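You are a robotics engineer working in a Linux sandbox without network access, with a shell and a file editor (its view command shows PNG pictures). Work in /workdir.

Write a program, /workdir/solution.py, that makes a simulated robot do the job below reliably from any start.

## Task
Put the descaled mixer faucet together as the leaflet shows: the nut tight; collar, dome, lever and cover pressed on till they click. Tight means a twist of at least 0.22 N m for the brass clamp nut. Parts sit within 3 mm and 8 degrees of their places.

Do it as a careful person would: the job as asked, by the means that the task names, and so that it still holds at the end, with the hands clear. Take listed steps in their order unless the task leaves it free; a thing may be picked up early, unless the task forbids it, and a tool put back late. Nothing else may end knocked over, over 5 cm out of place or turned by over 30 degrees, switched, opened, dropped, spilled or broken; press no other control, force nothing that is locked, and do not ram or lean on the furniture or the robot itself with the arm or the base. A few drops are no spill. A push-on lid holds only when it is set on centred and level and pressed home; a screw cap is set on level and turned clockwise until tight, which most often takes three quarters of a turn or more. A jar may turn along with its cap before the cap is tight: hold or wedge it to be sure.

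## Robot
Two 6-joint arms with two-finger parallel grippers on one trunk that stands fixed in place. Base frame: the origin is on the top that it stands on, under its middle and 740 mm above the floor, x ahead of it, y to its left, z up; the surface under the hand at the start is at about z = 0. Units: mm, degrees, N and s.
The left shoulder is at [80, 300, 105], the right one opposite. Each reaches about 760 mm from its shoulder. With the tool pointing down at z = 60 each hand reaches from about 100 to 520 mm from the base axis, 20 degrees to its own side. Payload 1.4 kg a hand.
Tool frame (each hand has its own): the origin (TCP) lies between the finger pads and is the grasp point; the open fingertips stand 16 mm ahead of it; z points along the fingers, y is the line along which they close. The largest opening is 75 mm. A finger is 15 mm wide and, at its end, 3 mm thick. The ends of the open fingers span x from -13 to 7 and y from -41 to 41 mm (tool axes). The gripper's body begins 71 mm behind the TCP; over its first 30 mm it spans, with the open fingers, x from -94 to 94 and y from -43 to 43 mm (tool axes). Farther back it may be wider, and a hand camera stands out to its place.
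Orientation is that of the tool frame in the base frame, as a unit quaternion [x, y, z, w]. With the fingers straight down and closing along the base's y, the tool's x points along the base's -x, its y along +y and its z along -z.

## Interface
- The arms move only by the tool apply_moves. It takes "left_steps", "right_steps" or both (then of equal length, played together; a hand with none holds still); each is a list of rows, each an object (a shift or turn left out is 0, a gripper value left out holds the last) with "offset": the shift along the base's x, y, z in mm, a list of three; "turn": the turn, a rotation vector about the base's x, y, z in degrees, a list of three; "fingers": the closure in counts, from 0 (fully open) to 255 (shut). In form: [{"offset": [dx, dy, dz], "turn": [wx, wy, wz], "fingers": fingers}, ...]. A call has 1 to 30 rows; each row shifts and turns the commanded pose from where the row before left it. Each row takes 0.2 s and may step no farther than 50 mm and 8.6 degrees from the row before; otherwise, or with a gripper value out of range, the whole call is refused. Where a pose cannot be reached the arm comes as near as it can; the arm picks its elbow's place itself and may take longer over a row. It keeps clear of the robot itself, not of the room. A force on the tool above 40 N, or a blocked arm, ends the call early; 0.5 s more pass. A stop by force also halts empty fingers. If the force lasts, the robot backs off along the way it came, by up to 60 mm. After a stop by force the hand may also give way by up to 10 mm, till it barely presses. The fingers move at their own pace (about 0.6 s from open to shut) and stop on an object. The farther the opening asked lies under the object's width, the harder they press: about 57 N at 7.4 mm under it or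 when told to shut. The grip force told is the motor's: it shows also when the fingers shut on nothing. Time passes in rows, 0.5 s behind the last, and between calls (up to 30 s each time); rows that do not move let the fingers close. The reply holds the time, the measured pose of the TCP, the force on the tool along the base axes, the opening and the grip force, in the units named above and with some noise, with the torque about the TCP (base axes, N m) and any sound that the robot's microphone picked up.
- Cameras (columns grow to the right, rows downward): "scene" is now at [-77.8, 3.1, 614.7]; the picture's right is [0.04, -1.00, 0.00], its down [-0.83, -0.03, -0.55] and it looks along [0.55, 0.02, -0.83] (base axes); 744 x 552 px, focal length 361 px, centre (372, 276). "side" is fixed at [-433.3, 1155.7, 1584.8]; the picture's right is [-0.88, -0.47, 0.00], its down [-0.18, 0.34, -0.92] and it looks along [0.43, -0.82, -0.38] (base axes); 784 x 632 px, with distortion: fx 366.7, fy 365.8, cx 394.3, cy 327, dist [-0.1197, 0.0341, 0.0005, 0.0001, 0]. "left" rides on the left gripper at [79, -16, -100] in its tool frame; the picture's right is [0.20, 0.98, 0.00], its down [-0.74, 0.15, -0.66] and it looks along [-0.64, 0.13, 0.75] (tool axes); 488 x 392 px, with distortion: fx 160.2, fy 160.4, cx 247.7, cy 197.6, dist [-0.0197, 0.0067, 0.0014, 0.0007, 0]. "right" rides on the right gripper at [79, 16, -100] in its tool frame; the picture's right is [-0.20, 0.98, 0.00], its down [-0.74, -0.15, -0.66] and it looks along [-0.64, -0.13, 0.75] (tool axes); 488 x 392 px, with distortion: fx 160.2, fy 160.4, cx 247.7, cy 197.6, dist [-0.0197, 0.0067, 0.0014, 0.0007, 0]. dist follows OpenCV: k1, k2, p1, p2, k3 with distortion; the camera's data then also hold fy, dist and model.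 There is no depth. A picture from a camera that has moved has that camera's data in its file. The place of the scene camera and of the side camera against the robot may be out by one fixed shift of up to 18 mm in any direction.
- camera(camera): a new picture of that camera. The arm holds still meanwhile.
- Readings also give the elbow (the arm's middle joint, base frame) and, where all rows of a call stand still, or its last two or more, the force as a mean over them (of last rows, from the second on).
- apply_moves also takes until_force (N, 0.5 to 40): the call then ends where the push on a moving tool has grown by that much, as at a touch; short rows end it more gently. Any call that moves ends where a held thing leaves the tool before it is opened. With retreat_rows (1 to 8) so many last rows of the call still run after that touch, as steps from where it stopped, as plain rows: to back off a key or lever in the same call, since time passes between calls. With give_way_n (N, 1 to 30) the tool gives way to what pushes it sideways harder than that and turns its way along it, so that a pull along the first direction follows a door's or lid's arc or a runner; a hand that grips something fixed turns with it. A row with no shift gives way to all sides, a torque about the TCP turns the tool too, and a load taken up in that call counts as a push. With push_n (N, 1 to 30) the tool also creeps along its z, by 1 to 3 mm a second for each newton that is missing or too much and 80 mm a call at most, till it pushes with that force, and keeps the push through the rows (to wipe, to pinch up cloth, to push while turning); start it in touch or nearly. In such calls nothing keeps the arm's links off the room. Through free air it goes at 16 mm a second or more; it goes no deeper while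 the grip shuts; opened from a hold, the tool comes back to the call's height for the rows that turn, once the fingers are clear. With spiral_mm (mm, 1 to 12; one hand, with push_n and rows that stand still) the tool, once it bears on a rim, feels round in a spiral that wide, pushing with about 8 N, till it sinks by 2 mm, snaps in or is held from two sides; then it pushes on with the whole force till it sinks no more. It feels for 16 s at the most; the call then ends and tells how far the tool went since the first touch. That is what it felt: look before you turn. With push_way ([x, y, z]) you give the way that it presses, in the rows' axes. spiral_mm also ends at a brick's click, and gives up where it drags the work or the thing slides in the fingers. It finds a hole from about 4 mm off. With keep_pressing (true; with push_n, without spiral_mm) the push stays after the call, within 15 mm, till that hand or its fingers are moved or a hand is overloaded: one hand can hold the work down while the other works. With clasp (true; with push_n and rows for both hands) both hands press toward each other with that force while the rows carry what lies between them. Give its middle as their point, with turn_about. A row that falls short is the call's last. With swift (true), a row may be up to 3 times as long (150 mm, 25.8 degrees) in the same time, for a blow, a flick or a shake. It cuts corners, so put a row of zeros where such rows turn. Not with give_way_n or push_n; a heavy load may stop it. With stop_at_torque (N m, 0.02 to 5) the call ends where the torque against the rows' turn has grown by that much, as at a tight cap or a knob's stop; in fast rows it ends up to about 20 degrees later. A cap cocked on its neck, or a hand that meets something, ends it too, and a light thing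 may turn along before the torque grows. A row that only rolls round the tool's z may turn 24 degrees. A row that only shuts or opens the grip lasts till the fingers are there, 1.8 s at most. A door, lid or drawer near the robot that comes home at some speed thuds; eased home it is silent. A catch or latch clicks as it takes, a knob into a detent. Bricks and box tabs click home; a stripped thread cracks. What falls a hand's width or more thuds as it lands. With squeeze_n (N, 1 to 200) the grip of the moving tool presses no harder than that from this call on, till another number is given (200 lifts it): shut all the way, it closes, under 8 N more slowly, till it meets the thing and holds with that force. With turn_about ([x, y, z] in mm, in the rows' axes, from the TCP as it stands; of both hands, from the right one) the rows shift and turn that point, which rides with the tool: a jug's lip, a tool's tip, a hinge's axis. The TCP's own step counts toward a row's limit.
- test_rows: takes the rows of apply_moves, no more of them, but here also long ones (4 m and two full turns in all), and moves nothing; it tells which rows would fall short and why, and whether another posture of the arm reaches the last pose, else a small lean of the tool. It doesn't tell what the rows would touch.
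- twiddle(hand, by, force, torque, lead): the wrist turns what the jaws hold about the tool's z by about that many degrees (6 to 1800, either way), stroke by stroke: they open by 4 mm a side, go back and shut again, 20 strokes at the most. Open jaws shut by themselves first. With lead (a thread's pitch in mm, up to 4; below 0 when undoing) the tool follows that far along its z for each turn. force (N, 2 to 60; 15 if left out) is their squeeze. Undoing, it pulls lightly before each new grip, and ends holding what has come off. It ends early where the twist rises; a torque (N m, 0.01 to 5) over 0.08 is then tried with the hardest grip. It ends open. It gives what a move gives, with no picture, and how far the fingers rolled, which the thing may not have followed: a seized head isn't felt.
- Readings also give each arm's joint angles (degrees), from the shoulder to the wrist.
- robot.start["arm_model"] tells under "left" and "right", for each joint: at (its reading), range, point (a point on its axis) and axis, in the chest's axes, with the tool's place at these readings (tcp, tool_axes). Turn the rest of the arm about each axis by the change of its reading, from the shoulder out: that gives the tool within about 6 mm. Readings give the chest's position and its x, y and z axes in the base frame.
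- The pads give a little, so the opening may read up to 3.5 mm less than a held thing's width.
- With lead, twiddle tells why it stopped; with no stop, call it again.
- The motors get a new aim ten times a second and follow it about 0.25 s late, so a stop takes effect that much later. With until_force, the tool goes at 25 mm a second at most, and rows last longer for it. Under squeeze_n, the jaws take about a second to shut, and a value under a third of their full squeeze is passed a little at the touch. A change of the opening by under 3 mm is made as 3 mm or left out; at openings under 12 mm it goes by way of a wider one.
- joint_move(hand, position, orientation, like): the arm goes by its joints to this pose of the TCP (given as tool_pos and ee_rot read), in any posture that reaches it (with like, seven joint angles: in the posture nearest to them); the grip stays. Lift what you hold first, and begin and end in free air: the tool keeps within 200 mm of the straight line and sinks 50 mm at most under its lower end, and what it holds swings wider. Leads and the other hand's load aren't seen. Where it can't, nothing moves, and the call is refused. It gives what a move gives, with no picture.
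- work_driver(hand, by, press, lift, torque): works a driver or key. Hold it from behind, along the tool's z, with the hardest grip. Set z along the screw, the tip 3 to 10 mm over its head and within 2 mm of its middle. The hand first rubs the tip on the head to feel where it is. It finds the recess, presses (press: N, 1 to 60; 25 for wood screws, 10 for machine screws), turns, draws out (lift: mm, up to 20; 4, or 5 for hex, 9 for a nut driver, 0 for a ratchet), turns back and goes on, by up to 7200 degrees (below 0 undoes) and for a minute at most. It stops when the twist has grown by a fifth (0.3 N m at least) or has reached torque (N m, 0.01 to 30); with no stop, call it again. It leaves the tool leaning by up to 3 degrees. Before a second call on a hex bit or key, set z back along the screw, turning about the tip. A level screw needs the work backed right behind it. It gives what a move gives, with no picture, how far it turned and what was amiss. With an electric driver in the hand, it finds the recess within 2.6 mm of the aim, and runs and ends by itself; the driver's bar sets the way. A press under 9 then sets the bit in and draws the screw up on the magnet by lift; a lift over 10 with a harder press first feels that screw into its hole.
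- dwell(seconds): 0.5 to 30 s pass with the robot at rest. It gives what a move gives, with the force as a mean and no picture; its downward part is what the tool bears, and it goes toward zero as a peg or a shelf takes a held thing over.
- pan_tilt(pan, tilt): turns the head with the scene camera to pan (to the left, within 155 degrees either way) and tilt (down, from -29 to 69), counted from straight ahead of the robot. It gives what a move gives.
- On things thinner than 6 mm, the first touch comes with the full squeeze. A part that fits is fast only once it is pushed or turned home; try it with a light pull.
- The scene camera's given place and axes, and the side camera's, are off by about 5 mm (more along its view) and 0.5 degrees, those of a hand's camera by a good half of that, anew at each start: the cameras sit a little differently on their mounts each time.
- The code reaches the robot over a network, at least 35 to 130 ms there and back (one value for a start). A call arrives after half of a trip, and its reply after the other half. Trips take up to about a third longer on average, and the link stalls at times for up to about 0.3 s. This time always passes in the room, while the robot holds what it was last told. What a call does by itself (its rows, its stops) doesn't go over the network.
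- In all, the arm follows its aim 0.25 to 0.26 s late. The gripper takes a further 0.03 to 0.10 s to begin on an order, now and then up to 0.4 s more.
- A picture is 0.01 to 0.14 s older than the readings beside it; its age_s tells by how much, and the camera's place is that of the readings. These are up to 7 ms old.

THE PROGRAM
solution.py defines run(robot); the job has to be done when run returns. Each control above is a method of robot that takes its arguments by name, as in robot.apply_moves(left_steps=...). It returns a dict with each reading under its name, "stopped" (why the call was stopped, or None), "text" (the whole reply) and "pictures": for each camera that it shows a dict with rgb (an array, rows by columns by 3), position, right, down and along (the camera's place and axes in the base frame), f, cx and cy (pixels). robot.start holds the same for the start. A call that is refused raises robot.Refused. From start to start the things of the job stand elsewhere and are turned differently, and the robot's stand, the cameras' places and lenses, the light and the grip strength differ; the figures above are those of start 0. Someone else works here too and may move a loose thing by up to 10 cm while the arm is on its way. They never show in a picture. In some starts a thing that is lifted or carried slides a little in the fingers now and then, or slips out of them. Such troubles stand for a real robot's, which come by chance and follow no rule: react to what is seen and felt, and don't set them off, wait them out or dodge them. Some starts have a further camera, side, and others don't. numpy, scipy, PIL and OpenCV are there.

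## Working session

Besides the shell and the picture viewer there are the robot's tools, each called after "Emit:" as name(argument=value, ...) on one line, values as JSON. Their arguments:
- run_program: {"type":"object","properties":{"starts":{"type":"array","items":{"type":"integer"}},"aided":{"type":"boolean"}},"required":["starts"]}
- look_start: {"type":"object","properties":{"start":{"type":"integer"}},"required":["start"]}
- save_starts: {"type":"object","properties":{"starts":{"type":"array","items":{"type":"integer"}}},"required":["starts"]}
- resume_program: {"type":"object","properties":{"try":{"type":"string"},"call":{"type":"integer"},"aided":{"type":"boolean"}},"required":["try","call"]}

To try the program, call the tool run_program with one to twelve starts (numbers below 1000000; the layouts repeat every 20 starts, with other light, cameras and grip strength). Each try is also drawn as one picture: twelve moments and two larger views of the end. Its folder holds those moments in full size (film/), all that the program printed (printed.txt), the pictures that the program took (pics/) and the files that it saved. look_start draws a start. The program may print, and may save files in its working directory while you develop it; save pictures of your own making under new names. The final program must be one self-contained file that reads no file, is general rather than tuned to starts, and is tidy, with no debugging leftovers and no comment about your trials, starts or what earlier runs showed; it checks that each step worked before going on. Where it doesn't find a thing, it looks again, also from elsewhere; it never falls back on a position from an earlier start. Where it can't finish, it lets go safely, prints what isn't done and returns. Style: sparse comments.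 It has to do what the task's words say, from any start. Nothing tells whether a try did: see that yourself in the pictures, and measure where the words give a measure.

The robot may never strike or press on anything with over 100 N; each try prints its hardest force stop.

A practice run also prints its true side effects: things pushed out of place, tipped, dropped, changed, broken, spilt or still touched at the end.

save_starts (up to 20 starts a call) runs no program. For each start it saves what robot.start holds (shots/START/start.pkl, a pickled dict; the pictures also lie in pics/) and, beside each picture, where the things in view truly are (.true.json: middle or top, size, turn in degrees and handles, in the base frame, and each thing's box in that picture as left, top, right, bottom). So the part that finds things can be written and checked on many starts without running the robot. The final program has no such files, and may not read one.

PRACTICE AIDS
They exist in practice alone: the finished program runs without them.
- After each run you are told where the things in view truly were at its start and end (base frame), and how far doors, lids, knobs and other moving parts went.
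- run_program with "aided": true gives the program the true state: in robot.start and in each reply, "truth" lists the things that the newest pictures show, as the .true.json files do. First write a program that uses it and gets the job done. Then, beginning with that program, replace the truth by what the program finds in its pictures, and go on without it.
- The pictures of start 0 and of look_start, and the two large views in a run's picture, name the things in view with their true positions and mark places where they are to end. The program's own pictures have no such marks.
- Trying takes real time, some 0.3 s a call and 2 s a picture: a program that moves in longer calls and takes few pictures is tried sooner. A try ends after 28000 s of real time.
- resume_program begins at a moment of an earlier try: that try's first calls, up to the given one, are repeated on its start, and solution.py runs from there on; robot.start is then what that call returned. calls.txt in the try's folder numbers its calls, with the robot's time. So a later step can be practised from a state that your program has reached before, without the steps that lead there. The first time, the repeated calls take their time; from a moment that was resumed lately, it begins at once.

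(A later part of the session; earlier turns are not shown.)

```bash
cd /workdir; cat src/e_arm.py
```

```text
# ---------------------------------------------------------------- moving

JOINTS = [0, 1, 3, 4, 5, 6]
STIFFNESS = np.radians([80, 80, 80, 10, 10, 10])


class Linkage(Thing):
    """An arm's six joints; its states are the errors of their readings."""

    def __init__(self, world, model, chest):
        self.rest, self.range = np.array(model["at"])[JOINTS], np.array(model["range"])[JOINTS]
        self.points, self.axes = np.array(model["point"])[JOINTS] + chest, unit(np.array(model["axis"])[JOINTS])
        self.end = frame(np.array(model["tcp"]) + chest, Rotation.from_matrix(np.array(model["tool_axes"]).T).as_matrix())
        self.q = self.rest
        root = Thing(world, "root", spread=(2, 2, 0.7, 0.1, 0.1, 0.1))
        super().__init__(world, "joints", parent=root, T=np.zeros(6), spread=(1.5, 0.9, 0.7, 2.8, 2.5, 2))

    def forward(self, q):
        """The tool's pose, and the tool's shift and turn for a degree of each joint."""
        T, axes, points = np.eye(4), [], []
        for axis, point, angle in zip(self.axes, self.points, q - self.rest):
            axes.append(T[:3, :3] @ axis)
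            points.append(carry(T, point))
            turn = rot(axis * angle)
            T = T @ frame(point - turn @ point, turn)
        T = T @ self.end
        return T, np.vstack([np.radians(np.cross(axes, T[:3, 3] - np.array(points))).T, np.array(axes).T])

    def solve(self, T, q):
        for _ in range(30):
            at, jacobian = self.forward(q)
            miss = np.r_[T[:3, 3] - at[:3, 3], rotvec(T[:3, :3] @ at[:3, :3].T)]
            if abs(miss).max() < 0.005:
                return q
            step = np.linalg.solve(jacobian.T @ jacobian + 1e-4 * np.eye(6), jacobian.T @ miss)
            q = q + step / max(1.0, abs(step).max() / 20)
        return None

    def margin(self, q):
        return -np.inf if q is None else np.minimum(q - self.range[:, 0], self.range[:, 1] - q).min()

    def pose(self):
        return self.parent.pose() @ self.forward(self.q + self.T)[0]

    def own_twists(self):
        T, jacobian = self.forward(self.q + self.T)
        turn = np.radians(jacobian[3:])
        return np.vstack([jacobian[:3] + np.cross(T[:3, 3], turn.T).T, turn])

    def correct(self, step):
        self.T = self.T + step


def viewpoint(picture):
    axes = np.array([picture["right"], picture["down"], picture["along"]]).T
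    return frame(picture["position"], Rotation.from_matrix(axes).as_matrix())


class Arm:
    WOBBLE = np.array([0.7, 0.7, 0.7, 0.22, 0.22, 0.22])

    def __init__(self, robot, world, side):
        self.robot, self.world, self.side, self.sign = robot, world, side, 1 if side == "left" else -1
        self.links = Linkage(world, robot.start["arm_model"][side], np.array(robot.start["chest position"]))
        self.tool = Thing(world, "tool", parent=self.links, spread=self.WOBBLE)
        self.palm = Thing(world, "palm", parent=self.tool, T=frame(PAD))
        self.home = leaning([290, 320 * self.sign, 210], 0, 20)
        self.read(robot.start)
        self.mount = inverse(self.links.pose()) @ viewpoint(robot.start["pictures"][side])
        self.camera = Thing(world, "camera", [Hull(box(-16, 16, -16, 16, -28, 2))], self.tool, self.mount, (2.2, 0.3))
        self.command, self.way, self.seen_from, self.heard = self.links.q, np.zeros(6), self.links.pose(), 0
        # Per joint: the bias and the half width of its dead band.
        self.play = np.c_[np.zeros(6), [0.5, 1.3, 1.15, 1.2, 0.75, 0.7]]
        self.play_cov = np.tile(np.diag([0.3, 0.05]), (6, 1, 1))

    def find_fingertips(self, shot):
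        """Tells the camera's place on its mount from where it sees the open fingers."""
        whole, ys = self.tool.shape, self.opening / 2 * np.array([1, -1])
        self.tool.shape = [finger(FINGERTIP, y, look=DARK, spacing=1.2, floor=-3) for y in ys]
        met = self.world.match([shot], [self.tool], 0.6, [self.pose()], (9, 5, 3, 2))
        self.tool.shape = whole
        return met > 0

    def read(self, reply):
        self.reply = reply
        told = {name: np.array(reply[f"{self.side}_{name}"])
                for name in ("tool_pos", "joint angles", "opening", "ft_force", "moment")}
        q = told["joint angles"][JOINTS]
        T, jacobian = self.links.forward(q)
        self.links.q = q + np.linalg.pinv(jacobian[:3]) @ (told["tool_pos"] - T[:3, 3])
        self.opening, self.force, self.moment = float(told["opening"]), told["ft_force"], told["moment"]
        ys = max(self.opening, 0.1) / 2 * np.array([1, -1])
        self.tool.shape = [finger(FINGER, y, swell=1.5) for y in ys] + [Hull(box(-85, 10, -50, 50, -160, -68))]

    def shoot(self):
        """A picture. What the joints' errors don't explain fades as the arm moves on."""
        picture = self.robot.camera(camera=self.side)["pictures"][self.side]
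        q = self.links.solve(viewpoint(picture) @ inverse(self.mount), self.links.q)
        self.links.q = self.links.q if q is None else q
        distance, angle = apart(self.links.pose(), self.seen_from)
        kept, states = 0.97 * np.exp(-distance / 150 - angle / 40), self.tool.states
        self.tool.T = nudge(kept * np.r_[self.tool.T[:3, 3], rotvec(self.tool.T[:3, :3])])
        self.world.cov[states] *= kept
        self.world.cov[:, states] *= kept
        self.tool.doubt(self.WOBBLE * np.sqrt(1 - kept ** 2))
        self.seen_from = self.links.pose()
        return Shot(picture, self.camera)

    def joints_for(self, pose, near=None):
        """The readings at which the tool truly has this pose, or None."""
        near = self.links.q if near is None else near
        q = self.links.solve(inverse(self.links.parent.pose()) @ pose @ inverse(self.tool.T), near + self.links.T)
        return None if q is None else q - self.links.T

    def pose(self):
        return self.tool.pose()

    def radial(self, p):
        return bearing(np.asarray(p)[:2] - self.links.points[0, :2])

    def room(self, *poses):
        """The least distance of a joint from its stop, over these poses."""
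        margins = []
        for pose in poses:
            start = self.links.rest + [self.radial(pose[:3, 3]), 0, 0, -20, 0, 0]
            margins.append(self.links.margin(self.joints_for(pose, start)))
        return min(margins)

    def bulk(self, opening):
        """Points in the tool frame that fill the fingers, and the rest of the hand."""
        sections = np.array(FINGER)[::-1]
        fingers = []
        for z in np.linspace(15.5, -71, 9):
            x0, x1, depth = (np.interp(z, sections[:, 0], sections[:, k]) for k in (1, 2, 3))
            fingers += [lattice(x0, x1, s * opening / 2, s * (opening / 2 + depth), z, z) for s in (1, -1)]
        camera = carry(self.camera.T, lattice(-15, 15, -15, 15, -28, 2))
        stalk = np.linspace(self.camera.T[:3, 3], [-15, 0, -140], 9)
        return np.vstack(fingers), np.vstack([lattice(-88, 10, -46, 46, -101, -70), lattice(-76, -14, -31, 31, -200, -101), camera, stalk])

    def rows(self, commands):
        rows, before = [], self.links.forward(self.command)[0]
        for q in commands:
            T = self.links.forward(q)[0]
            rows.append((T[:3, 3] - before[:3, 3], rotvec(T[:3, :3] @ before[:3, :3].T)))
            before = T
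        return rows

    def would_reach(self, poses):
        path = [self.links.q]
        for pose in poses:
            path.append(self.joints_for(pose, self.links.rest + [self.radial(pose[:3, 3]), 0, 0, -20, 0, 0]))
        rows = [{"offset": list(shift), "turn": list(turn)} for shift, turn in self.rows(path[1:])]
        return "every row is in reach" in self.robot.test_rows(**{self.side + "_steps": rows})["text"]

    def send(self, rows, **options):
        """Plays the rows. Gives whether they ran to their end."""
        for first in range(0, len(rows), 30):
            self.read(self.robot.apply_moves(**{self.side + "_steps": rows[first:first + 30]}, **options))
            self.heard += len(re.findall(r"heard:.*(snap|click)", self.reply["text"]))
            if self.reply["stopped"] or "out of reach" in self.reply["text"]:
                return False
        return True

    def command_joints(self, commands, rest=3, **options):
        rows = []
        for shift, turn in self.rows(commands):
            n = int(max(np.linalg.norm(shift) / 49, np.linalg.norm(turn) / 8.5)) + 1
            rows += [{"offset": list(shift / n), "turn": list(turn / n)}] * n
        finished = self.send(rows + [{}] * rest, **options)
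        self.command = np.array(commands[-1])
        if not finished:
            self.rebase()
        if "left the tool" in str(self.reply["stopped"]):
            raise Setback(f"the {self.side} hand lost what it held")
        return finished

    def rebase(self):
        """After a stop, the robot goes on from where the arm stands."""
        self.command, self.way = self.links.q, np.zeros(6)
        self.play[:, 0] = 0
        self.play_cov[:, 0, 0] += 1

    def follow(self, path, free=True, **options):
        """Takes the joints along the path, leading each by its dead band. Free moves teach the bands."""
        at, command, commands = self.links.q.copy(), self.command, []
        moved, travel = np.zeros(6, bool), abs(path[-1] - self.links.q).max()
        for q in path:
            moving = abs(q - at) > 0.06
            self.way, at = np.where(moving, np.sign(q - at), self.way), np.where(moving, q, at)
            command = np.where(moving, q + self.play[:, 0] + self.way * self.play[:, 1], command)
            commands.append(np.clip(command, *(self.links.range + [0.3, -0.3]).T))
            moved |= moving
        finished = self.command_joints(commands, **options)
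        if free and self.reply["stopped"]:
            raise Setback(f"the {self.side} hand met something")
        if free and finished:
            self.learn(at, moved, travel)
        return finished

    def learn(self, aim, moved, travel):
        self.play_cov[:, 0, 0] += 0.003 + min(0.2, (travel / 60) ** 2)
        self.play_cov[:, 1, 1] += 0.001 + min(0.05, (travel / 150) ** 2)
        if abs(aim - self.links.q).max() > 6:
            self.rebase()
            return
        for j in np.flatnonzero(moved):
            h, cov = np.array([1, self.way[j]]), self.play_cov[j]
            gain = cov @ h / (h @ cov @ h + 0.03)
            self.play[j] = np.clip(self.play[j] + gain * (aim[j] - self.links.q[j]), [-5, 0.2], [5, 2.5])
            cov -= np.outer(gain, h @ cov)

    def line(self, poses, step):
        """Joint readings along straight lines through the poses."""
        path, start = [self.links.q], self.pose()
        for end in poses:
            distance, angle = apart(start, end)
            turn = rotvec(end[:3, :3] @ start[:3, :3].T)
            for k in np.linspace(0, 1, int(max(distance / step, angle / min(6, step / 2))) + 2)[1:]:
                between = frame(start[:3, 3] + k * (end[:3, 3] - start[:3, 3]), rot(k * turn) @ start[:3, :3])
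                path.append(self.joints_for(between, path[-1]))
                if path[-1] is None:
                    raise Setback(f"the {self.side} hand can't get there")
            start = end
        return path[1:]

    def move(self, *poses, step=28, **options):
        return self.follow(self.line(poses, step), **options)

    def settle(self, pose, within=0.6, step=8):
        for _ in range(4):
            self.move(pose, step=step)
            if np.linalg.norm((carry(self.pose(), PAD) - carry(pose, PAD)) * [1, 1, 0.5]) < within:
                break

    def push(self, point, force, torque=0.0):
        """Presses straight down at the point, and twists, by winding up the joints' springs."""
        T, jacobian = self.links.forward(self.links.q + self.links.T)
        down = -force * UP
        moment = np.cross(point - self.pose()[:3, 3], down) / 1000 + torque * UP
        wind = (np.degrees(jacobian[:3].T @ down) / 1000 + jacobian[3:].T @ moment) / STIFFNESS
        self.way = np.clip(wind / 0.5, -1, 1)
        goal = np.clip(self.links.q + self.play[:, 0] + wind + self.way * self.play[:, 1], *(self.links.range + [0.3, -0.3]).T)
        return self.command_joints(np.linspace(self.command, goal, 4)[1:], rest=2)

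    def grip(self, opening, squeeze=200):
        self.send([{"fingers": float(np.clip(255 * (1 - opening / 75), 0, 255))}], squeeze_n=squeeze)
```

```bash
cd /workdir; cat src/f_scene.py
```

```text
# ---------------------------------------------------------------- the scene

def heading_of(tool):
    return wrap(bearing(tool[:3, 1]) - 90)


def raised(T, dz):
    return frame([0, 0, dz]) @ T


def blend(A, B, k):
    return frame(A[:3, 3] + k * (B[:3, 3] - A[:3, 3]), rot(k * rotvec(B[:3, :3] @ A[:3, :3].T)) @ A[:3, :3])


class Part(Thing):
    def __init__(self, world, kind):
        super().__init__(world, kind.name, kind.shape(GREY))
        self.kind, self.done, self.taken_from = kind, False, None
        self.gape = kind.width + 14 if kind.aside else min(75, kind.width + 28)
        eyes = np.array([(300.0, 200, 150), (-300, 200, -150), (0, -300, 20)])
        corners = [piece.corners[::3] for piece in self.shape if isinstance(piece, Hull)]
        self.cloud = np.vstack([edges_of(self.shape, eye)[::4, :3] for eye in eyes] + corners)

    def fills(self, opening):
        return -min(5, self.kind.width / 2) < opening - self.kind.width < 2.5

    def grasp(self, arm, heading, lean):
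        return leaning(carry(self.pose(), [0, 0, self.kind.hold]), heading, lean) @ frame([0, arm.sign * self.kind.aside, 0] - PAD)


class Scene:
    """Where everything is: finds things, and moves the hands freely among them."""

    def __init__(self, robot):
        self.robot, self.world = robot, World()
        self.arms = [Arm(robot, self.world, side) for side in ("right", "left")]
        self.body = Thing(self.world, "faucet body", body_shape())
        self.trays = {name: Thing(self.world, name + " tray", tray_shape(look)) for name, look in (("yellow", YELLOW), ("orange", ORANGE))}
        self.parts = [Part(self.world, kind) for kind in STEPS]
        self.anchors = [self.body, *self.trays.values()]
        for thing in self.anchors + self.parts:
            thing.T, thing.present = upright(yaw=180), False

    def other(self, arm):
        return self.arms[arm is self.arms[0]]

    def held(self, arm):
        return [part for part in self.parts if part.parent is arm.palm]

    def faucet(self):
        return [self.body] + [part for part in self.parts if part.done]

    def clear(self, arm, pose, opening, margin, ignore=(), absent=()):
        """Whether the hand, with what it holds, is free at this pose. The fingers may touch what is ignored."""
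        away = [thing for each in (arm, *absent) for thing in (each.tool, each.camera)]
        fingers, hand = (carry(pose, points) for points in arm.bulk(opening))
        held = self.held(arm)
        near = np.vstack([fingers] + [carry(pose @ arm.palm.T @ part.T, part.cloud) for part in held])
        for thing in self.world.things:
            if thing.present and thing.shape and thing not in away + held:
                if thing.holds(hand, max(margin, 7)) or thing not in ignore and thing.holds(near, margin):
                    return False
        return hand[:, 2].min() > 12 + margin / 2

    def travel(self, arm, goal):
        """Moves to the goal by the lowest free way. An idle hand that bars all ways steps aside."""
        start, other = arm.pose(), self.other(arm)
        ways = [[goal]]
        for height in np.arange(max(start[2, 3], goal[2, 3]), 300, 25):
            for shares in ((0, 1), (0.3, 1), (0, 0.7), (0.3, 0.7), (0.5,)):
                vias = [blend(start, goal, k) for k in shares]
                ways.append([raised(via, height - via[2, 3]) for via in vias] + [goal])
        for way in ways:
            if self.passable(arm, start, way) and arm.would_reach(way):
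                return arm.move(*way)
        if self.held(other) or min(apart(other.pose(), other.home)[0], apart(goal, arm.home)[0]) < 30:
            raise Setback(f"the {arm.side} hand finds no free way")
        self.withdraw(other)
        return self.travel(arm, goal)

    def withdraw(self, arm):
        if apart(arm.pose(), arm.home)[0] > 25:
            self.travel(arm, arm.home)

    def passable(self, arm, start, way):
        q, ends = arm.links.q, (start, way[-1])
        for a, b in zip([start] + way, way):
            for k in np.linspace(0, 1, int(max(np.divide(apart(a, b), (25, 12)))) + 2)[1:]:
                pose = blend(a, b, k)
                q, free = arm.joints_for(pose, q), min(apart(pose, end)[0] for end in ends)
                if arm.links.margin(q) < 1.5:
                    return False
                if free > 12 and not self.clear(arm, pose, arm.opening, min(18, 0.3 * free - 2)):
                    return False
        return True

    def look(self, arm, anchors):
        """A picture, in which the anchors fix the camera's pose."""
        shot = arm.shoot()
        shot.met = {}
        for thing in anchors:
            if thing.present:
                shot.met[thing] = (self.world.match([shot], [thing], 0.6) or self.locate(shot, thing, thing.pose()[:3, 3], 120)
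                                   or self.world.match([shot], [thing], 0.5, [thing.pose()], COARSE))
        if shot.met.get(self.body) and self.faucet()[1:]:
            shot.met[self.faucet()[-1]] = self.world.match([shot], self.faucet()[1:], 0.35, reaches=FINE[1:])
        return shot

    def locate(self, shot, thing, centre, span):
        """Searches one picture for the thing. Gives the share of its outline that was met, or 0."""
        yaw = bearing(thing.pose()[:3, 0])
        if not isinstance(thing, Part):
            poses = shot.search(thing.shape, [*centre[:2], 0], span, 12, yaw + np.arange(-90, 90, 10))
            poses = [pose for pose in poses if shot.shows(shot.project(pose[:3, 3], shot.camera.pose()), 50)][:3]
            return poses and self.world.match([shot], [thing], 0.5, poses, COARSE, anew=(30, 30, 0.1, 0.03, 0.03, 10), sure=0.5) or 0

        def vacant(pose):
            return all(apart(pose, part.pose())[0] > 28 for part in self.parts if part.present and part is not thing)

        hub = [piece for piece in thing.shape if isinstance(piece, Tube) or isinstance(piece, Rim) and piece.r > 5]
        poses = [pose for pose in shot.search(hub, [*centre[:2], thing.kind.lies], span, 3, [yaw]) if vacant(pose)][:3]
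        if thing.kind.turn is not None:
            poses = [shot.best_turn(thing.shape, pose) for pose in poses]
        return self.world.match([shot], [thing], 0.12 + thing.kind.shows / 2, poses, anew=(8, 8, 0.3, 0.2, 0.2, 8),
                                sure=thing.kind.shows, allowed=lambda: vacant(thing.pose()))

    def go_and_see(self, arm, point, swings=(0, 30, -30, 60, -60)):
        """Brings the hand's camera over the point. Gives whether it could."""
        for swing in swings:
            for lean in (6, 16, 26, 36):
                heading = arm.radial(point) + swing
                pose = leaning(carry(upright(*point[:2], 0, heading), [25 - 4.8 * lean, 0, 195]), heading, lean)
                if arm.room(pose) > 3 and self.clear(arm, pose, 75, 12) and arm.would_reach([pose]):
                    self.travel(arm, pose)
                    return True
        return False

    def find(self, things, centre, span):
        """Looks around the centre, from ever other places, until all the things are seen."""
        for swings in ((0, 30, -30, 60, -60), (45, 70), (-45, -70)):
            for offset in ((0, 0), (0, -0.55), (0, 0.55), (0.45, 0), (-0.45, 0)):
                point = centre[:2] + span * np.array(offset)
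                arm = self.arms[int(point[1] > 0)]
                if self.go_and_see(arm, point, swings):
                    shot = self.look(arm, [anchor for anchor in self.anchors if anchor not in things])
                    for thing in things:
                        shot.met[thing] = self.locate(shot, thing, centre, span)
                    note("find", None, [shot], joints=arm.links.T)
                    things = [thing for thing in things if not shot.met[thing]]
                    if not things:
                        return
        raise Setback(f"the {things[0].name} is nowhere to be seen")

    def survey(self):
        ahead = np.array([330.0, 0.0])
        for arm in self.arms:
            arm.find_fingertips(Shot(self.robot.start["pictures"][arm.side], arm.camera))
            arm.move(leaning(arm.pose()[:3, 3] + [-20, 0, 70], heading_of(arm.pose()), 16))
        self.find([self.body], ahead, 300)
        for arm in self.arms:
            self.go_and_see(arm, self.body.pose()[:2, 3] + [0, 70 * arm.sign])
            note("tie", None, [self.look(arm, [self.body])], joints=arm.links.T)
        for (name, tray), arm in zip(self.trays.items(), self.arms):
            self.find([tray], ahead + [0, 290 * arm.sign], 350)
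            self.find([part for part in self.parts if part.kind.tray == name], tray.pose()[:2, 3], 170)
```

```bash
cd /workdir; cat src/g_job.py
```

```text
# ---------------------------------------------------------------- the job

# Doubts: of a part on its tray, of a part just gripped, and of one that may have slid in the grip.
LOOSE = (4, 4, 0.3, 0.1, 0.1, 3)
GRIPPED = (1.2, 0.3, 1.2, 0.5, 1.5, 0.5)
SLID = (4, 0.3, 4, 2, 8, 2)

PITCH = 1.5
# The twist in N m, over the joints' friction, at which the nut counts as tight.
TIGHT = 0.35
# Ways onto the faucet: height over the rim, dip, and shift toward the dipped side.
ENTRIES = {
    "over": [(6, 7, 3), (0, 7, 3), (-2, 7, -4), (-7, 3, -4), (-12, 0, 0)],
    "hook": [(7, 7, 1.5), (0.5, 7, 1.5), (0.5, 7, -2)],
    "into": [(7, 9, -3), (-0.5, 9, -3), (-1, 9, 6), (-3, 8, 6), (-4.5, 3, 4), (-5, 0, 1)],
    "plain": [(4, 0, 0), (-5, 0, 0)],
    "catch": [(5, 10, 3), (-2, 10, 3), (-2.5, 10, -4), (-4, 4, -3), (-5, 0, -1)],
}


class Job(Scene):
    def __init__(self, robot):
        super().__init__(robot)
        self.worker = self.arms[0]

    def standing(self, part):
        return inverse(self.body.pose()) @ part.pose()

    def on_axis(self, part, held, z, heading, twist=0):
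        """The tool pose that has the part, held so, on the faucet's axis with its foot at z."""
        place = self.body.pose() @ upright(z=z, yaw=(part.kind.turn or 0) + twist)
        if part.kind.turn is None:
            place = place @ upright(yaw=heading - heading_of(place @ inverse(held)))
        return place @ inverse(held)

    def target(self, arm, part, z, heading, twist=0):
        return self.on_axis(part, arm.palm.T @ part.T, z, heading, twist)

    # Choosing how to take a part

    def plan_grasp(self, part):
        """An arm and a grasp that is free on the tray and leaves room in the joints at the faucet, or None."""
        kind, at, post = part.kind, part.pose(), self.body.pose()[:3, 3]
        options = []
        for arm in self.arms:
            reach = np.linalg.norm(at[:2, 3] - arm.links.points[0, :2])
            for lean in (26, 30, 34, 38, 42, 46) if reach < 620 else ():
                for swing in range(-100, 101, 10):
                    grasp = part.grasp(arm, arm.radial(at[:3, 3]) + swing, lean)
                    hover = self.on_axis(part, inverse(grasp) @ at, kind.hover, arm.radial(post))
                    askew = abs(wrap(heading_of(hover) - arm.radial(post)))
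                    cost = lean + abs(swing) / 6 + askew / 4 + reach / 8
                    if kind.name == "spout":
                        # Seen along its pipe, it would hide the post.
                        cost += max(0, 25 - abs(wrap(heading_of(grasp) - bearing(-at[:3, 0])))) / 1.5
                    if askew < (40 if kind.fix == "key" else 70):
                        options.append((cost, arm, grasp, hover))
        for _, arm, grasp, hover in sorted(options, key=lambda option: option[0]):
            seated = raised(hover, kind.seat - kind.hover)
            if arm.room(hover) < {"click": 7, "key": 13}.get(kind.fix, 4) or not self.graspable(arm, part, grasp):
                continue
            if (kind.fix == "drop" or self.clear(arm, seated, part.gape, 4, self.faucet(), [self.other(arm)])) and arm.would_reach([raised(grasp, 60), grasp]):
                return arm, grasp
        return None

    def graspable(self, arm, part, grasp):
        return arm.room(grasp, raised(grasp, 60)) > 5 and all(
            self.clear(arm, raised(grasp, dz), part.gape, 4, (part, *self.trays.values()), [self.other(arm)]) for dz in (0, 20, 40, 60))

    def turn_on_tray(self, part):
        """Turns a part where it stands, so that a grasp will suit the faucet."""
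        point, post = part.pose()[:3, 3], self.body.pose()[:3, 3]
        arm = self.arms[int(point[1] > 0)]
        wanted = wrap(part.kind.turn - bearing(self.standing(part)[:3, 0]) - arm.radial(post) + arm.radial(point))
        for by in wanted * np.array([1, 0.8, 0.6, 0.4]):
            for middle in sorted(range(-90, 91, 15), key=abs):
                headings = arm.radial(point) + middle + np.linspace(-by / 2, by / 2, 7)
                arc = [part.grasp(arm, heading, 6) for heading in headings]
                if all(self.graspable(arm, part, pose) for pose in arc) and arm.would_reach([raised(arc[0], 60), *arc]):
                    self.take(arm, part, arc[0])
                    arm.move(*[raised(part.grasp(arm, heading, 6), 5) for heading in headings], step=10)
                    return self.set_down(arm, part, point[2])
        raise Setback(f"the {part.name} can't be turned")

    def watch(self, arm, z, heading):
        """Posts the idle hand where its camera sees the faucet across the working hand's view."""
        post = self.body.pose()[:3, 3]
        for across in (85, 100, 70, 115):
            for lean in (36, 44, 52):
                facing = heading - arm.sign * across
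                pose = leaning(carry(upright(*post, facing), [-150, 0, z + 45]), facing, lean)
                if apart(pose, arm.pose())[0] < 25:
                    return
                if arm.room(pose) > 4 and self.clear(arm, pose, 75, 18, absent=[self.other(arm)]) and arm.would_reach([pose]):
                    with suppress(Setback):
                        return self.travel(arm, pose)
        self.withdraw(arm)

    # Handling

    def take(self, arm, part, grasp):
        """Closes in on the part under the hand's camera and grips it."""
        kind, heading, lean = part.kind, heading_of(grasp), 180 - tilt(grasp)
        self.worker = arm
        self.travel(arm, raised(grasp, 60))
        part.put(None, upright(*part.pose()[:2, 3], kind.lies, bearing(part.pose()[:3, 0])), LOOSE)
        for height, within in ((16, 2), (0, 0.8)):
            expected = part.pose()
            shot = self.look(arm, [self.trays[kind.tray]])
            shot.met[part] = self.locate(shot, part, expected[:3, 3], 110)
            note("approach", part, [shot])
            if height and not shot.met[part] or max(apart(expected, part.pose())) > 15:
                part.present = shot.met[part] > 0
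                raise Setback(f"the {part.name} is not where it was")
            grasp = part.grasp(arm, heading, lean)
            arm.grip(part.gape)
            arm.settle(raised(grasp, height), within)
        arm.grip(0, kind.squeeze)
        note("gripped", part, opening=arm.opening)
        if not part.fills(arm.opening):
            raise Setback(f"the grip missed the {part.name}")
        held, part.taken_from = inverse(arm.pose()) @ part.pose(), part.pose()
        held[1, 3] -= carry(held, [0, 0, kind.hold])[1] + arm.sign * kind.aside
        arm.palm.put(arm.tool, arm.pose() @ frame(PAD), GRIPPED)
        part.put(arm.palm, arm.pose() @ held, (0, 0, 0, 0, 0, 2))

    def set_down(self, arm, part, z):
        arm.move(raised(arm.pose(), z - 1 - part.pose()[2, 3]), step=4, free=False)
        arm.grip(part.gape)
        at = part.pose()
        part.put(None, upright(*at[:2, 3], z, bearing(at[:3, 0])), LOOSE)
        part.shape = part.kind.shape(GREY)
        arm.move(raised(arm.pose(), 60))
        arm.grip(75)

    def pick(self, part):
        plan = self.plan_grasp(part)
        if not plan:
            for arm in self.arms:
                self.withdraw(arm)
            plan = self.plan_grasp(part)
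        for _ in range(3):
            if not plan and part.kind.turn is not None:
                self.turn_on_tray(part)
                plan = self.plan_grasp(part)
        if not plan:
            raise Setback(f"no grasp suits the {part.name}")
        arm, grasp = plan
        heading = heading_of(self.on_axis(part, inverse(grasp) @ part.pose(), part.kind.meets, arm.radial(self.body.pose()[:3, 3])))
        note("plan", part, arm=arm.side, heading=heading_of(grasp), lean=180 - tilt(grasp), post=heading)
        self.watch(self.other(arm), part.kind.meets, heading)
        self.take(arm, part, grasp)
        arm.move(raised(arm.pose(), 15), raised(arm.pose(), 60), step=12)
        part.shape = part.kind.shape()
        shot = self.look(arm, [])
        shot.met[part] = self.in_hand(arm, part, [shot])
        note("lifted", part, [shot], opening=arm.opening)
        return arm, heading

    def in_hand(self, arm, part, shots):
        """Fits the held part, which may have slid or swung in the grip."""
        guesses = [arm.palm.pose() @ frame(shift, rot([0, pitch, 0])) for shift in ((0, 0, 0), (0, 0, 5)) for pitch in (-9, 0, 9)]
        return self.world.match(shots, [part], 0.3, guesses, mover=arm.palm, anew=SLID, sure=0.3)

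    def see_both(self, arm):
        shots = [self.look(each, [self.body]) for each in (arm, self.other(arm))]
        if not any(shot.met[self.body] for shot in shots):
            raise Setback("the faucet is out of sight")
        return shots

    # Starting a part on the faucet

    def align(self, arm, part, heading, gaps):
        for gap in gaps:
            self.watch(self.other(arm), part.kind.meets, heading)
            shots = self.see_both(arm)
            shots[0].met[part] = self.in_hand(arm, part, shots)
            note("align", part, shots)
            if not part.fills(arm.opening):
                raise Setback(f"the {part.name} slipped")
            arm.settle(self.target(arm, part, part.kind.meets + gap, heading), 0.6, 4)

    def tipped(self, arm, part, heading, dz, angle, shift):
        """The tool pose with the part over its place, one side dipped and shifted that way."""
        z = part.kind.meets + dz
        level, foot = self.target(arm, part, z, heading), carry(self.body.pose(), [0, 0, z])
        sides = {"hook": -arm.sign * level[:3, 1], "into": unit(level[:3, 2] * [1, 1, 0])}
        side = sides.get(part.kind.entry, -unit(level[:3, 2] * [1, 1, 0]))
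        return frame(foot + shift * side, rot(angle * np.cross(UP, side))) @ frame(-foot) @ level

    def engage(self, arm, part, heading, aside):
        """Dips one edge past the rim, draws it against the wall there, and levels the part going down."""
        offset = frame(rot([0, 0, heading]) @ [*aside, 0])
        way = [offset @ self.tipped(arm, part, heading, *pose) for pose in ENTRIES[part.kind.entry]]
        if not arm.would_reach(way):
            self.withdraw(self.other(arm))
        arm.settle(way[0], 0.8, 3)
        arm.move(*way[1:], step=2, free=False)

    def lower(self, arm, part, heading, z, twist=0):
        """Takes the part along the axis to this height."""
        start = self.standing(part)[2, 3]
        arm.move(*[self.target(arm, part, h, heading, twist) for h in np.linspace(start, z, int(abs(start - z) / 10) + 2)[1:]], step=3, free=False)

    def depth(self, arm, part):
        """How far the held part is seen to have passed the rim; 0 where it lies askew."""
        shot = self.look(arm, [self.body])
        shot.met[part] = self.in_hand(arm, part, [shot])
        note("depth", part, [shot], opening=arm.opening)
        at = self.standing(part)
        return (part.kind.meets - at[2, 3]) * (tilt(at) < 8)

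    def sinks(self, arm, part, heading):
        """Eases the engaged part in. Gives the twist at which it went, or None."""
        kind, first = part.kind, ENTRIES[part.kind.entry][-1][0]
        tries = [(dz, 0) for dz in range(first, -14, -4)] + [(-11, twist) for twist in (4, -4, 8, -8) if kind.fix == "key"]
        for dz, twist in tries:
            if (dz, twist) != tries[0]:
                self.lower(arm, part, heading, kind.meets + dz, twist)
            if self.depth(arm, part) > (6 if kind.fix == "key" else 3):
                return twist
            if tilt(self.standing(part)) > 8:
                break
        return None

    def start(self, arm, part, heading):
        """Starts the part; where it stays on the rim, it is lifted and aimed anew. Gives its twist."""
        for aside in ((0, 0), (0, 0), (2, 0), (-2, 0), (0, 1.5), (0, -1.5)):
            self.align(arm, part, heading, (9, 6))
            self.engage(arm, part, heading, aside)
            twist = 0 if part.kind.fix == "drop" else self.sinks(arm, part, heading)
            if twist is not None:
                return twist
            note("BLOCKED", part)
            arm.move(raised(arm.pose(), 14), step=4, free=False)
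        raise Setback(f"the {part.name} does not go on")

    # Making it fast

    def press(self, arm, point, forces):
        """Presses ever harder until it clicks."""
        for force in forces:
            if arm.heard:
                break
            arm.push(point, force)
            note("pressed", n=force, z=arm.pose()[2, 3], force=arm.force[2], limit=arm.links.margin(arm.command))
        arm.push(point, 0)

    def screw_down(self, arm, part):
        """Turns the nut clockwise in strokes about the post until it is tight."""
        self.withdraw(self.other(arm))
        z, idle, span = self.standing(part)[2, 3], [], []
        for way in (5, -5):
            headings = [heading_of(arm.pose())]
            for heading in headings[0] + way * np.arange(1, 30):
                pose = self.target(arm, part, z - 4, heading)
                if arm.room(pose) < 4 or not self.clear(arm, pose, 75, 4, [part, *self.faucet()]):
                    break
                headings.append(heading)
            while len(headings) > 1 and not arm.would_reach([self.target(arm, part, z - 4, heading) for heading in headings[::-3][::-1]]):
                headings.pop()
            span.append(headings[-1])
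        first, last = span[0], span[1] + 10
        for _ in range(int(2500 / max(first - last, 20))):
            if self.stroke(arm, part, z - 1.5, last, idle):
                return
            z = max(z - PITCH * (first - last) / 360, part.kind.seat)
            arm.grip(75)
            arm.move(*[self.target(arm, part, z, heading) for heading in np.linspace(last, first, 9)[1:]], step=16)
            self.body.doubt((0.5, 0.5, 0, 0, 0, 1))
            note("regrip", part, [self.look(arm, [self.body])], z=z, span=[first, last], idle=idle[-1] if idle else 0)
            arm.settle(self.target(arm, part, z, first), 1.5)
            arm.grip(0)
        raise Setback("the nut does not get tight")

    def stroke(self, arm, part, z, last, idle):
        """One stroke. Where the twist rises over that of the idle strokes, small steps tell whether the nut is tight."""
        for _ in range(6):
            friction, start = np.median(idle or [0.15]), heading_of(arm.pose())
            if start < last + 4:
                break
            arc = [self.target(arm, part, z, heading) for heading in np.linspace(start, last, 9)[1:]]
            if arm.move(*arc, step=7, free=False, stop_at_torque=TIGHT) and arm.moment[2] < friction + 0.15:
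                idle.append(arm.moment[2])
                break
            start = heading_of(arm.pose())
            for k in range(1, 8):
                arm.move(self.target(arm, part, z, start - 1.5 * k), free=False)
                note("feel", heading=start - 1.5 * k, at=heading_of(arm.pose()), m=arm.moment[2] / 10)
                if arm.moment[2] > friction + TIGHT:
                    arm.push(arm.pose()[:3, 3], 0)
                    return True
                if k > 3 and arm.moment[2] < friction + 0.1:
                    break
        return False

    def release(self, arm, part):
        """Lets go of the part and looks whether it sits in its place."""
        kind = part.kind
        arm.grip(part.gape)
        yaw = bearing(self.standing(part)[:3, 0])
        part.put(self.body, self.body.pose() @ upright(z=kind.seat, yaw=yaw), (0.5, 0.5, 2, 0.5, 0.5, 3))
        arm.move(raised(arm.pose(), kind.meets + kind.hold + 30 - arm.pose()[2, 3]), step=10)
        arm.grip(75)
        self.body.doubt((2, 2, 0, 0, 0, 3) if kind.fix == "screw" else (1, 1, 0, 0, 0, 0.5))
        self.watch(self.other(arm), kind.meets, heading_of(arm.pose()))
        shots = self.see_both(arm)
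        shots[0].met[part] = self.world.match(shots, [part], 0.2)
        note("released", part, shots, heard=arm.heard)

    def fit_part(self, part):
        kind = part.kind
        arm, heading = self.pick(part)
        self.travel(arm, self.target(arm, part, kind.hover, heading))
        checkpoint(self, f"{self.parts.index(part)}a")
        arm.heard = 0
        twist = self.start(arm, part, heading)
        if kind.fix == "slide":
            self.lower(arm, part, heading, kind.seat + 8)
        elif kind.fix == "screw":
            self.screw_down(arm, part)
        elif kind.fix != "drop":
            self.lower(arm, part, heading, kind.seat - 2, twist)
            self.press(arm, carry(part.pose(), [0, 0, kind.hold]), (5, 12, 18, 24, 30) if kind.fix == "click" else (5,))
        self.release(arm, part)
        part.done = True

    # When a step goes wrong

    def put_back(self, arm, part):
        rise = part.kind.hover - self.standing(part)[2, 3] if np.hypot(*self.standing(part)[:2, 3]) < 60 else 0
        arm.move(raised(arm.pose(), max(rise, 5)), step=6, free=False)
        self.travel(arm, raised(part.taken_from, 40) @ inverse(arm.palm.T @ part.T))
        self.set_down(arm, part, part.taken_from[2, 3])

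    def recover(self, part):
        """Frees the hand and finds the part again."""
        arm = self.worker
        if self.held(arm) and part.fills(arm.opening):
            return self.put_back(arm, part)
        last = part.pose()[:2, 3]
        if part.parent is not None or arm.opening < 60:
            part.put(None, upright(*last, 0, bearing(part.pose()[:3, 0])), LOOSE)
            part.present, part.shape = False, part.kind.shape(GREY)
        arm.grip(max(part.gape, arm.opening))
        arm.move(raised(arm.pose(), np.clip(200 - arm.pose()[2, 3], 10, 60)), step=10, free=False)
        arm.grip(75)
        if not part.present:
            self.find([part], last, 150)

    def install(self, part):
        for attempt in range(5):
            try:
                if attempt:
                    self.recover(part)
                return self.fit_part(part)
            except Setback as setback:
                trouble = setback
                note("SETBACK " + str(setback))
        raise trouble
```

```bash
cd /workdir; cat dev/z_dev.py dev/main1.py dev/lg.sh dev/v.py dev/replay.py dev/at.py dev/t15.py dev/t16.py
```

```text
# ================= development only
import pickle, time, traceback, os
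np.set_printoptions(precision=1, suppress=True, linewidth=220)
DEV = dict(n=0, job=None, log=None, truth={}, calls=[], t0=time.time())
def truth_pose(t):
    n=t['name']; T=upright(t['centre'][0],t['centre'][1],t['foot_top_z'][0],t['yaw']-90)
    return T@upright({'swivel spout':-70.5,'mixer lever':-33,'blue mixer cartridge':-1.5}.get(n,0))
class Recorder:
    def __init__(s, robot): s._r=robot; s.start=robot.start; s.Refused=robot.Refused; s.note(robot.start)
    def note(s, r):
        if r.get('truth'):
            for n in {t['name'] for t in r['truth']}:
                new=[t for t in r['truth'] if t['name']==n]; old=DEV['truth'].get(n,[])
                if 'ring' in n and len(new)==1 and old: old=sorted(old,key=lambda t:np.linalg.norm(np.subtract(t['centre'],new[0]['centre'])))[-1:]; new+=[t for t in old if t['centre']!=new[0]['centre']]
                DEV['truth'][n]=new
    def __getattr__(s, name):
        def call(**kw):
            r=getattr(s._r,name)(**kw); s.note(r)
            DEV['calls'].append((name,kw,{k:(v if k!='pictures' else {c:dict(p,rgb=cv2.imencode('.png',p['rgb'])[1]) for c,p in v.items() if name=='camera'}) for k,v in r.items()}))
            if name not in('test_rows','camera'):
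                extra=[l for l in r['text'].split('\n') if l.strip() and 'joints allow' not in l and not l.startswith(('left_','right_','chest','head pan','time'))]
                if r.get('stopped') or extra: say('   ',name,'stopped:',r.get('stopped'),'|',' '.join(extra)[:260])
            return r
        return call
def say(*a): print(*a,file=DEV['log'],flush=True)
def overlay(shot,things,sc=2):
    w=shot.camera.world; B=w.blockers(shot); im=(255*(shot.rgb/255.)**.8).astype(np.uint8); C=shot.camera.pose()
    im=cv2.resize(im,None,fx=sc,fy=sc,interpolation=cv2.INTER_CUBIC)
    for t in things:
        for u in np.round((shot.trace(t.shape,t.pose(),C,B)[1]+.5)*sc-.5).astype(int): im[u[1],u[0]]=(255,0,255) if t.parent is None else (0,255,255)
    return im[::-1,::-1]
def true_of(thing):
    ts=[t for n,l in DEV['truth'].items() if thing.name in n for t in l]
    return min(ts,key=lambda t:np.linalg.norm(truth_pose(t)[:3,3]-thing.pose()[:3,3])) if ts else None
def short(n): return {'white glide ring':'WR','black seal ring':'BR','faucet body':'body'}.get(n,n[:4])
def note(tag,part=None,shots=None,**kw):
    job=DEV['job']; s=f"[{DEV.get('base',0)+len(DEV['calls'])}] {tag}"
    if part is not None:
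        near=job.body.present and np.hypot(*job.standing(part)[:2,3])<40
        T=job.standing(part) if near else part.pose(); s+=f" {short(part.name)} {'on' if near else 'at'} {T[:3,3]} t{tilt(T):.1f} y{bearing(T[:3,0]):.1f}"
        if part.parent is not None and part.parent.name=='palm' and shots:
            x=inverse(frame(PAD))@part.parent.T; s+=f" palm {x[:3,3].round().astype(int)}{rotvec(x[:3,:3]).round().astype(int)}"
        t=true_of(part)
        if t and shots:
            P=truth_pose(t)
            if near and 'faucet body' in DEV['truth']: P=inverse(truth_pose(DEV['truth']['faucet body'][0]))@P
            s+=f" TRUE {P[:3,3].round().astype(int)} t{t['tilt']} y{bearing(P[:3,0]):.0f}"
    if shots:
        for x in shots:
            s+=' |'
            for t,v in getattr(x,'met',{}).items():
                if v or t is part or t is job.body: s+=f" {short(t.name)}{v:.2f}".replace('0.','.')
                if part is None and v and true_of(t):
                    P=truth_pose(true_of(t)); d=np.r_[t.pose()[:3,3]-P[:3,3],wrap(bearing(t.pose()[:3,0])-bearing(P[:3,0]))].round().astype(int)
                    s+='('+','.join(map(str,d[:3 if hasattr(t,'kind') and t.kind.turn is None else 4]))+')'
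        DEV['n']+=1; s+=f" #{DEV['n']}"
        cv2.imwrite(f"v{DEV['n']:03d}.jpg",np.hstack([overlay(x,[t for t in job.world.things if t.present and t.shape and t.name not in('tool','camera')]) for x in shots])[:,:,::-1],[1,92])
    say(s,*[f"{k}={np.round(v,2 if abs(np.asarray(v)).max()<1 else 1) if not isinstance(v,str) else v}" for k,v in kw.items()])
def checkpoint(job,name):
    w=job.world; ix={id(t):k for k,t in enumerate(w.things)}
    plain=lambda o:{k:v for k,v in vars(o).items() if isinstance(v,(np.ndarray,float,int,bool,str)) and k not in('cloud','gape')}
    st=dict(cov=w.cov,things=[(None if t.parent is None else ix[id(t.parent)],plain(t)) for t in w.things],arms=[plain(a) for a in job.arms],start=DEV['start'],truth=DEV['truth'])
    pickle.dump(st,open(f"ck_{name}.pkl",'wb')); say('CHECKPOINT',name,'call',DEV.get('base',0)+len(DEV['calls']),'cpu',round(time.process_time()))
def resume(robot,path):
    st=pickle.load(open('/workdir/runs/'+path,'rb')); DEV['start']=robot.start=st['start']; DEV['truth']=st['truth']; job=DEV['job']=Job(robot); w=job.world; w.cov=st['cov']
    for t,(p,d) in zip(w.things,st['things']): vars(t).update(d); t.parent=None if p is None else w.things[p]
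    r=robot.dwell(seconds=0.5)
    for a,d in zip(job.arms,st['arms']): vars(a).update(d); a.read(r)
    for p in job.parts:
        if p.parent is not None: p.shape=p.kind.shape()
    return job
def run(robot):
    DEV['log']=open('log.txt','w'); rec=Recorder(robot)
    try:
        DEV['start']=dict(robot.start); RES=globals().get('RESUME')
        if RES: DEV['base']=RES[1]
        job=DEV['job']=resume(rec,RES[0]) if RES else Job(rec); main(job)
    except Exception:
        say(traceback.format_exc()); print(traceback.format_exc()[-150:])
    say('wall',round(time.time()-DEV['t0']),'cpu',round(time.process_time()))
    pickle.dump((DEV['start'],DEV['calls']),open('calls.pkl','wb'))
def trial(job,p,n):
    arm,heading=job.pick(p); job.travel(arm,job.target(arm,p,p.kind.hover,heading)); job.align(arm,p,heading,(9,)); kind=p.kind
    for entry,aside in n:
        p.kind=kind._replace(entry=entry); job.align(arm,p,heading,(6,)); job.engage(arm,p,heading,aside); r=job.sinks(arm,p,heading)
        note('TRIAL',p,entry=entry,aside=aside,ok=str(r is not None),heard=arm.heard)
        arm.move(raised(arm.pose(),kind.meets+12-job.standing(p)[2,3]),step=4,free=False)
    p.kind=kind; arm.heard=0; twist=job.start(arm,p,heading); job.lower(arm,p,heading,kind.seat-2,twist)
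    job.press(arm,carry(p.pose(),[0,0,kind.hold]),(5,12,18,24,30)); job.release(arm,p); p.done=True
def main(job):
    start=int(os.getcwd().split('start')[-1]); job.survey(); checkpoint(job,'s')
    if start>=100:
        job.install(job.parts[6]); job.install(job.parts[9]); checkpoint(job,9)
        trial(job,job.parts[10],[(e,a) for a in ((0,0),(1.5,0),(-1.5,0),(0,1.2),(0,-1.2),(0,0)) for e in ('plain','catch')]); return
    for k,p in enumerate(job.parts): job.install(p); checkpoint(job,k)
    for arm in job.arms: job.withdraw(arm)
#!/bin/bash
# lg.sh RUN [from-pattern] [lines] [width]
cd /workdir/runs; grep -v '^  File\|^    [a-z~]*[ (=.].*[)]$\|^ *[~^]*$\|^Traceback\|job=DEV' $1/log.txt | sed -n "/${2:-.}/,\$p" | head -${3:-40} | sed 's/\[ */[/g; s/  */ /g; s/ \]/]/g; s/ opening=/ o/; s/apply_moves stopped: None | //; s/hand out of reach, approached as far as the arm can/OOR/; s/(the readings.*//; s/; the commanded.*//; s/palm /p/; s/TRUE /T/; s/ | body/ b/g' | cut -c1-${4:-210}
import sys,cv2,numpy as np
# v.py run n[:x,y,w,h] ... [-s scale] : contact sheet of overlays
a=sys.argv[1:]; run=a[0]; sc=1; cols=2; ims=[]; i=1; crop=None
while i<len(a):
    if a[i]=='-s': sc=float(a[i+1]); i+=2; continue
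    if a[i]=='-c': cols=int(a[i+1]); i+=2; continue
    if a[i]=='-r': run=a[i+1]; i+=2; continue
    if a[i]=='-k': crop=[int(x) for x in a[i+1].split(',')]; i+=2; continue
    im=cv2.imread(f'/workdir/runs/{run}/v{int(a[i]):03d}.jpg'); x,y,w,h=crop or (268,300,440,400)
    for k in range(im.shape[1]//976):
        c=cv2.resize(im[y:y+h,k*976+x:k*976+x+w],None,fx=sc,fy=sc,interpolation=cv2.INTER_CUBIC); cv2.putText(c,a[i],(3,16),0,.6,(0,0,255),2); ims.append(c)
    i+=1
h=max(i.shape[0] for i in ims);w=max(i.shape[1] for i in ims); out=np.zeros((h*-(-len(ims)//cols),w*min(cols,len(ims)),3),np.uint8)
for k,i in enumerate(ims): out[k//cols*h:k//cols*h+i.shape[0],k%cols*w:k%cols*w+i.shape[1]]=i
cv2.imwrite('/tmp/a.png',out)
"""replay.py RUN MAIN: runs the current sources open-loop on the recorded replies of a run."""
import sys,glob,os,pickle,cv2,numpy as np
class Replay:
    class Refused(Exception): pass
    def __init__(s,run): s.start,s.calls=pickle.load(open(f'/workdir/runs/{run}/calls.pkl','rb')); s.k=0
    def __getattr__(s,name):
        kind=lambda n,kw:(n,'fingers' in str(kw),tuple(k for k in kw if 'steps' in k),kw.get('camera'))
        def call(**kw):
            if name=='test_rows':
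                if s.calls[s.k][0]!=name: return {'text':'every row is in reach'}
            else:
                while s.calls[s.k][0]=='test_rows': s.k+=1
                want=kind(name,kw)
                if kind(*s.calls[s.k][:2])!=want:
                    if name=='apply_moves' and not want[1]: return s.last
                    while kind(*s.calls[s.k][:2])!=want: s.k+=1
            n,_,r=s.calls[s.k]; s.k+=1
            r=dict(r,pictures={c:dict(p,rgb=cv2.imdecode(p['rgb'],1)) for c,p in r.get('pictures',{}).items()})
            if 'left_tool_pos' in r: s.last=r
            return r
        return call
def load(main=None):
    G={}
    for f in sorted(glob.glob('/workdir/src/[a-y]_*.py'))+['/workdir/dev/z_dev.py']+([f'/workdir/dev/{main}.py'] if main else []): exec(compile(open(f).read(),f,'exec'),G)
    return G
if __name__=='__main__':
    for run in sys.argv[2:]:
        G=load(sys.argv[1]); d=f'/workdir/runs/re_{run}'; os.makedirs(d,exist_ok=True); os.chdir(d); G['run'](Replay(run))
"""at(RUN, CK): the job as it stood at a checkpoint, on a replay of the run from there."""
import re,os,numpy as np
from replay import *
def at(run,ck,src=None):
    G=load() if not src else {}
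    if src: exec(compile(open(f'/workdir/runs/{run}/solution.py').read(),'sol','exec'),G)
    log=open(f'/workdir/runs/{run}/log.txt').read(); calls=[int(c) for c in re.findall(rf'CHECKPOINT {ck} call (\d+)',log)]
    R=Replay(run); base=int(re.search(r'^\[(\d+)\]',log,re.M).group(1)); base=0 if base<30 else base-1
    R.k=calls[-1]-base; last=[r for n,_,r in R.calls[:R.k] if 'left_tool_pos' in r][-1]; R.last=dict(last,pictures={})
    class Rob:
        Refused=R.Refused; start=R.start
        def dwell(s,**k): return R.last
        def __getattr__(s,n): return getattr(R,n)
    d=f'/workdir/runs/re_{run}'; os.makedirs(d,exist_ok=True); os.chdir(d)
    G['DEV']['log']=open('log.txt','w'); G['DEV']['base']=calls[-1]-1
    job=G['resume'](G['Recorder'](Rob()),f'{run}/ck_{ck}.pkl'); return G,job,R
def spy(G,job,part,lo,hi):
    A=G['Arm']; cj=A.command_joints
    def w(s,commands,rest=3,**o):
        r=cj(s,commands,rest,**o); n=G['DEV']['base']+len(G['DEV']['calls'])
        if lo<=n<=hi: print(n,s.side[0],len(commands),'q',s.links.q.round(1),'c-q',(s.command-s.links.q).round(1),'way',s.way.round().astype(int),'at',job.standing(part)[:3,3].round(1),'F',s.force.round().astype(int))
        if n>hi: raise SystemExit
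        return r
    A.command_joints=w
from at import *
import sys
G,job,R=at('026_start108','5' if 0 else 's',1); p=job.parts[6]; spy(G,job,p,82,108); print(job.arms[0].links.range.T); job.install(p)
from replay import *
import glob
G=load(); globals().update(G)
ims=[]
for run in sorted(glob.glob('/workdir/runs/026_*')):
    run=run.split('/')[-1]; R=Replay(run); job=Job(R); s=run
    for arm in job.arms:
        shot=Shot(R.start['pictures'][arm.side],arm.camera); ok=arm.find_fingertips(shot); x=inverse(arm.mount)@arm.camera.T
        s+=f" | {arm.side[0]} {ok} {(arm.camera.T[:3,3]-arm.mount[:3,3]).round(1)}"
        ck=sorted(glob.glob(f'/workdir/runs/{run}/ck_*.pkl'),key=os.path.getmtime)[-1]; st=pickle.load(open(ck,'rb'))
        s+=f" end {(st['things'][job.world.things.index(arm.camera)][1]['T'][:3,3]-arm.mount[:3,3]).round(1)}"
    print(s.replace('  ',' ').replace('[ ','['))
```

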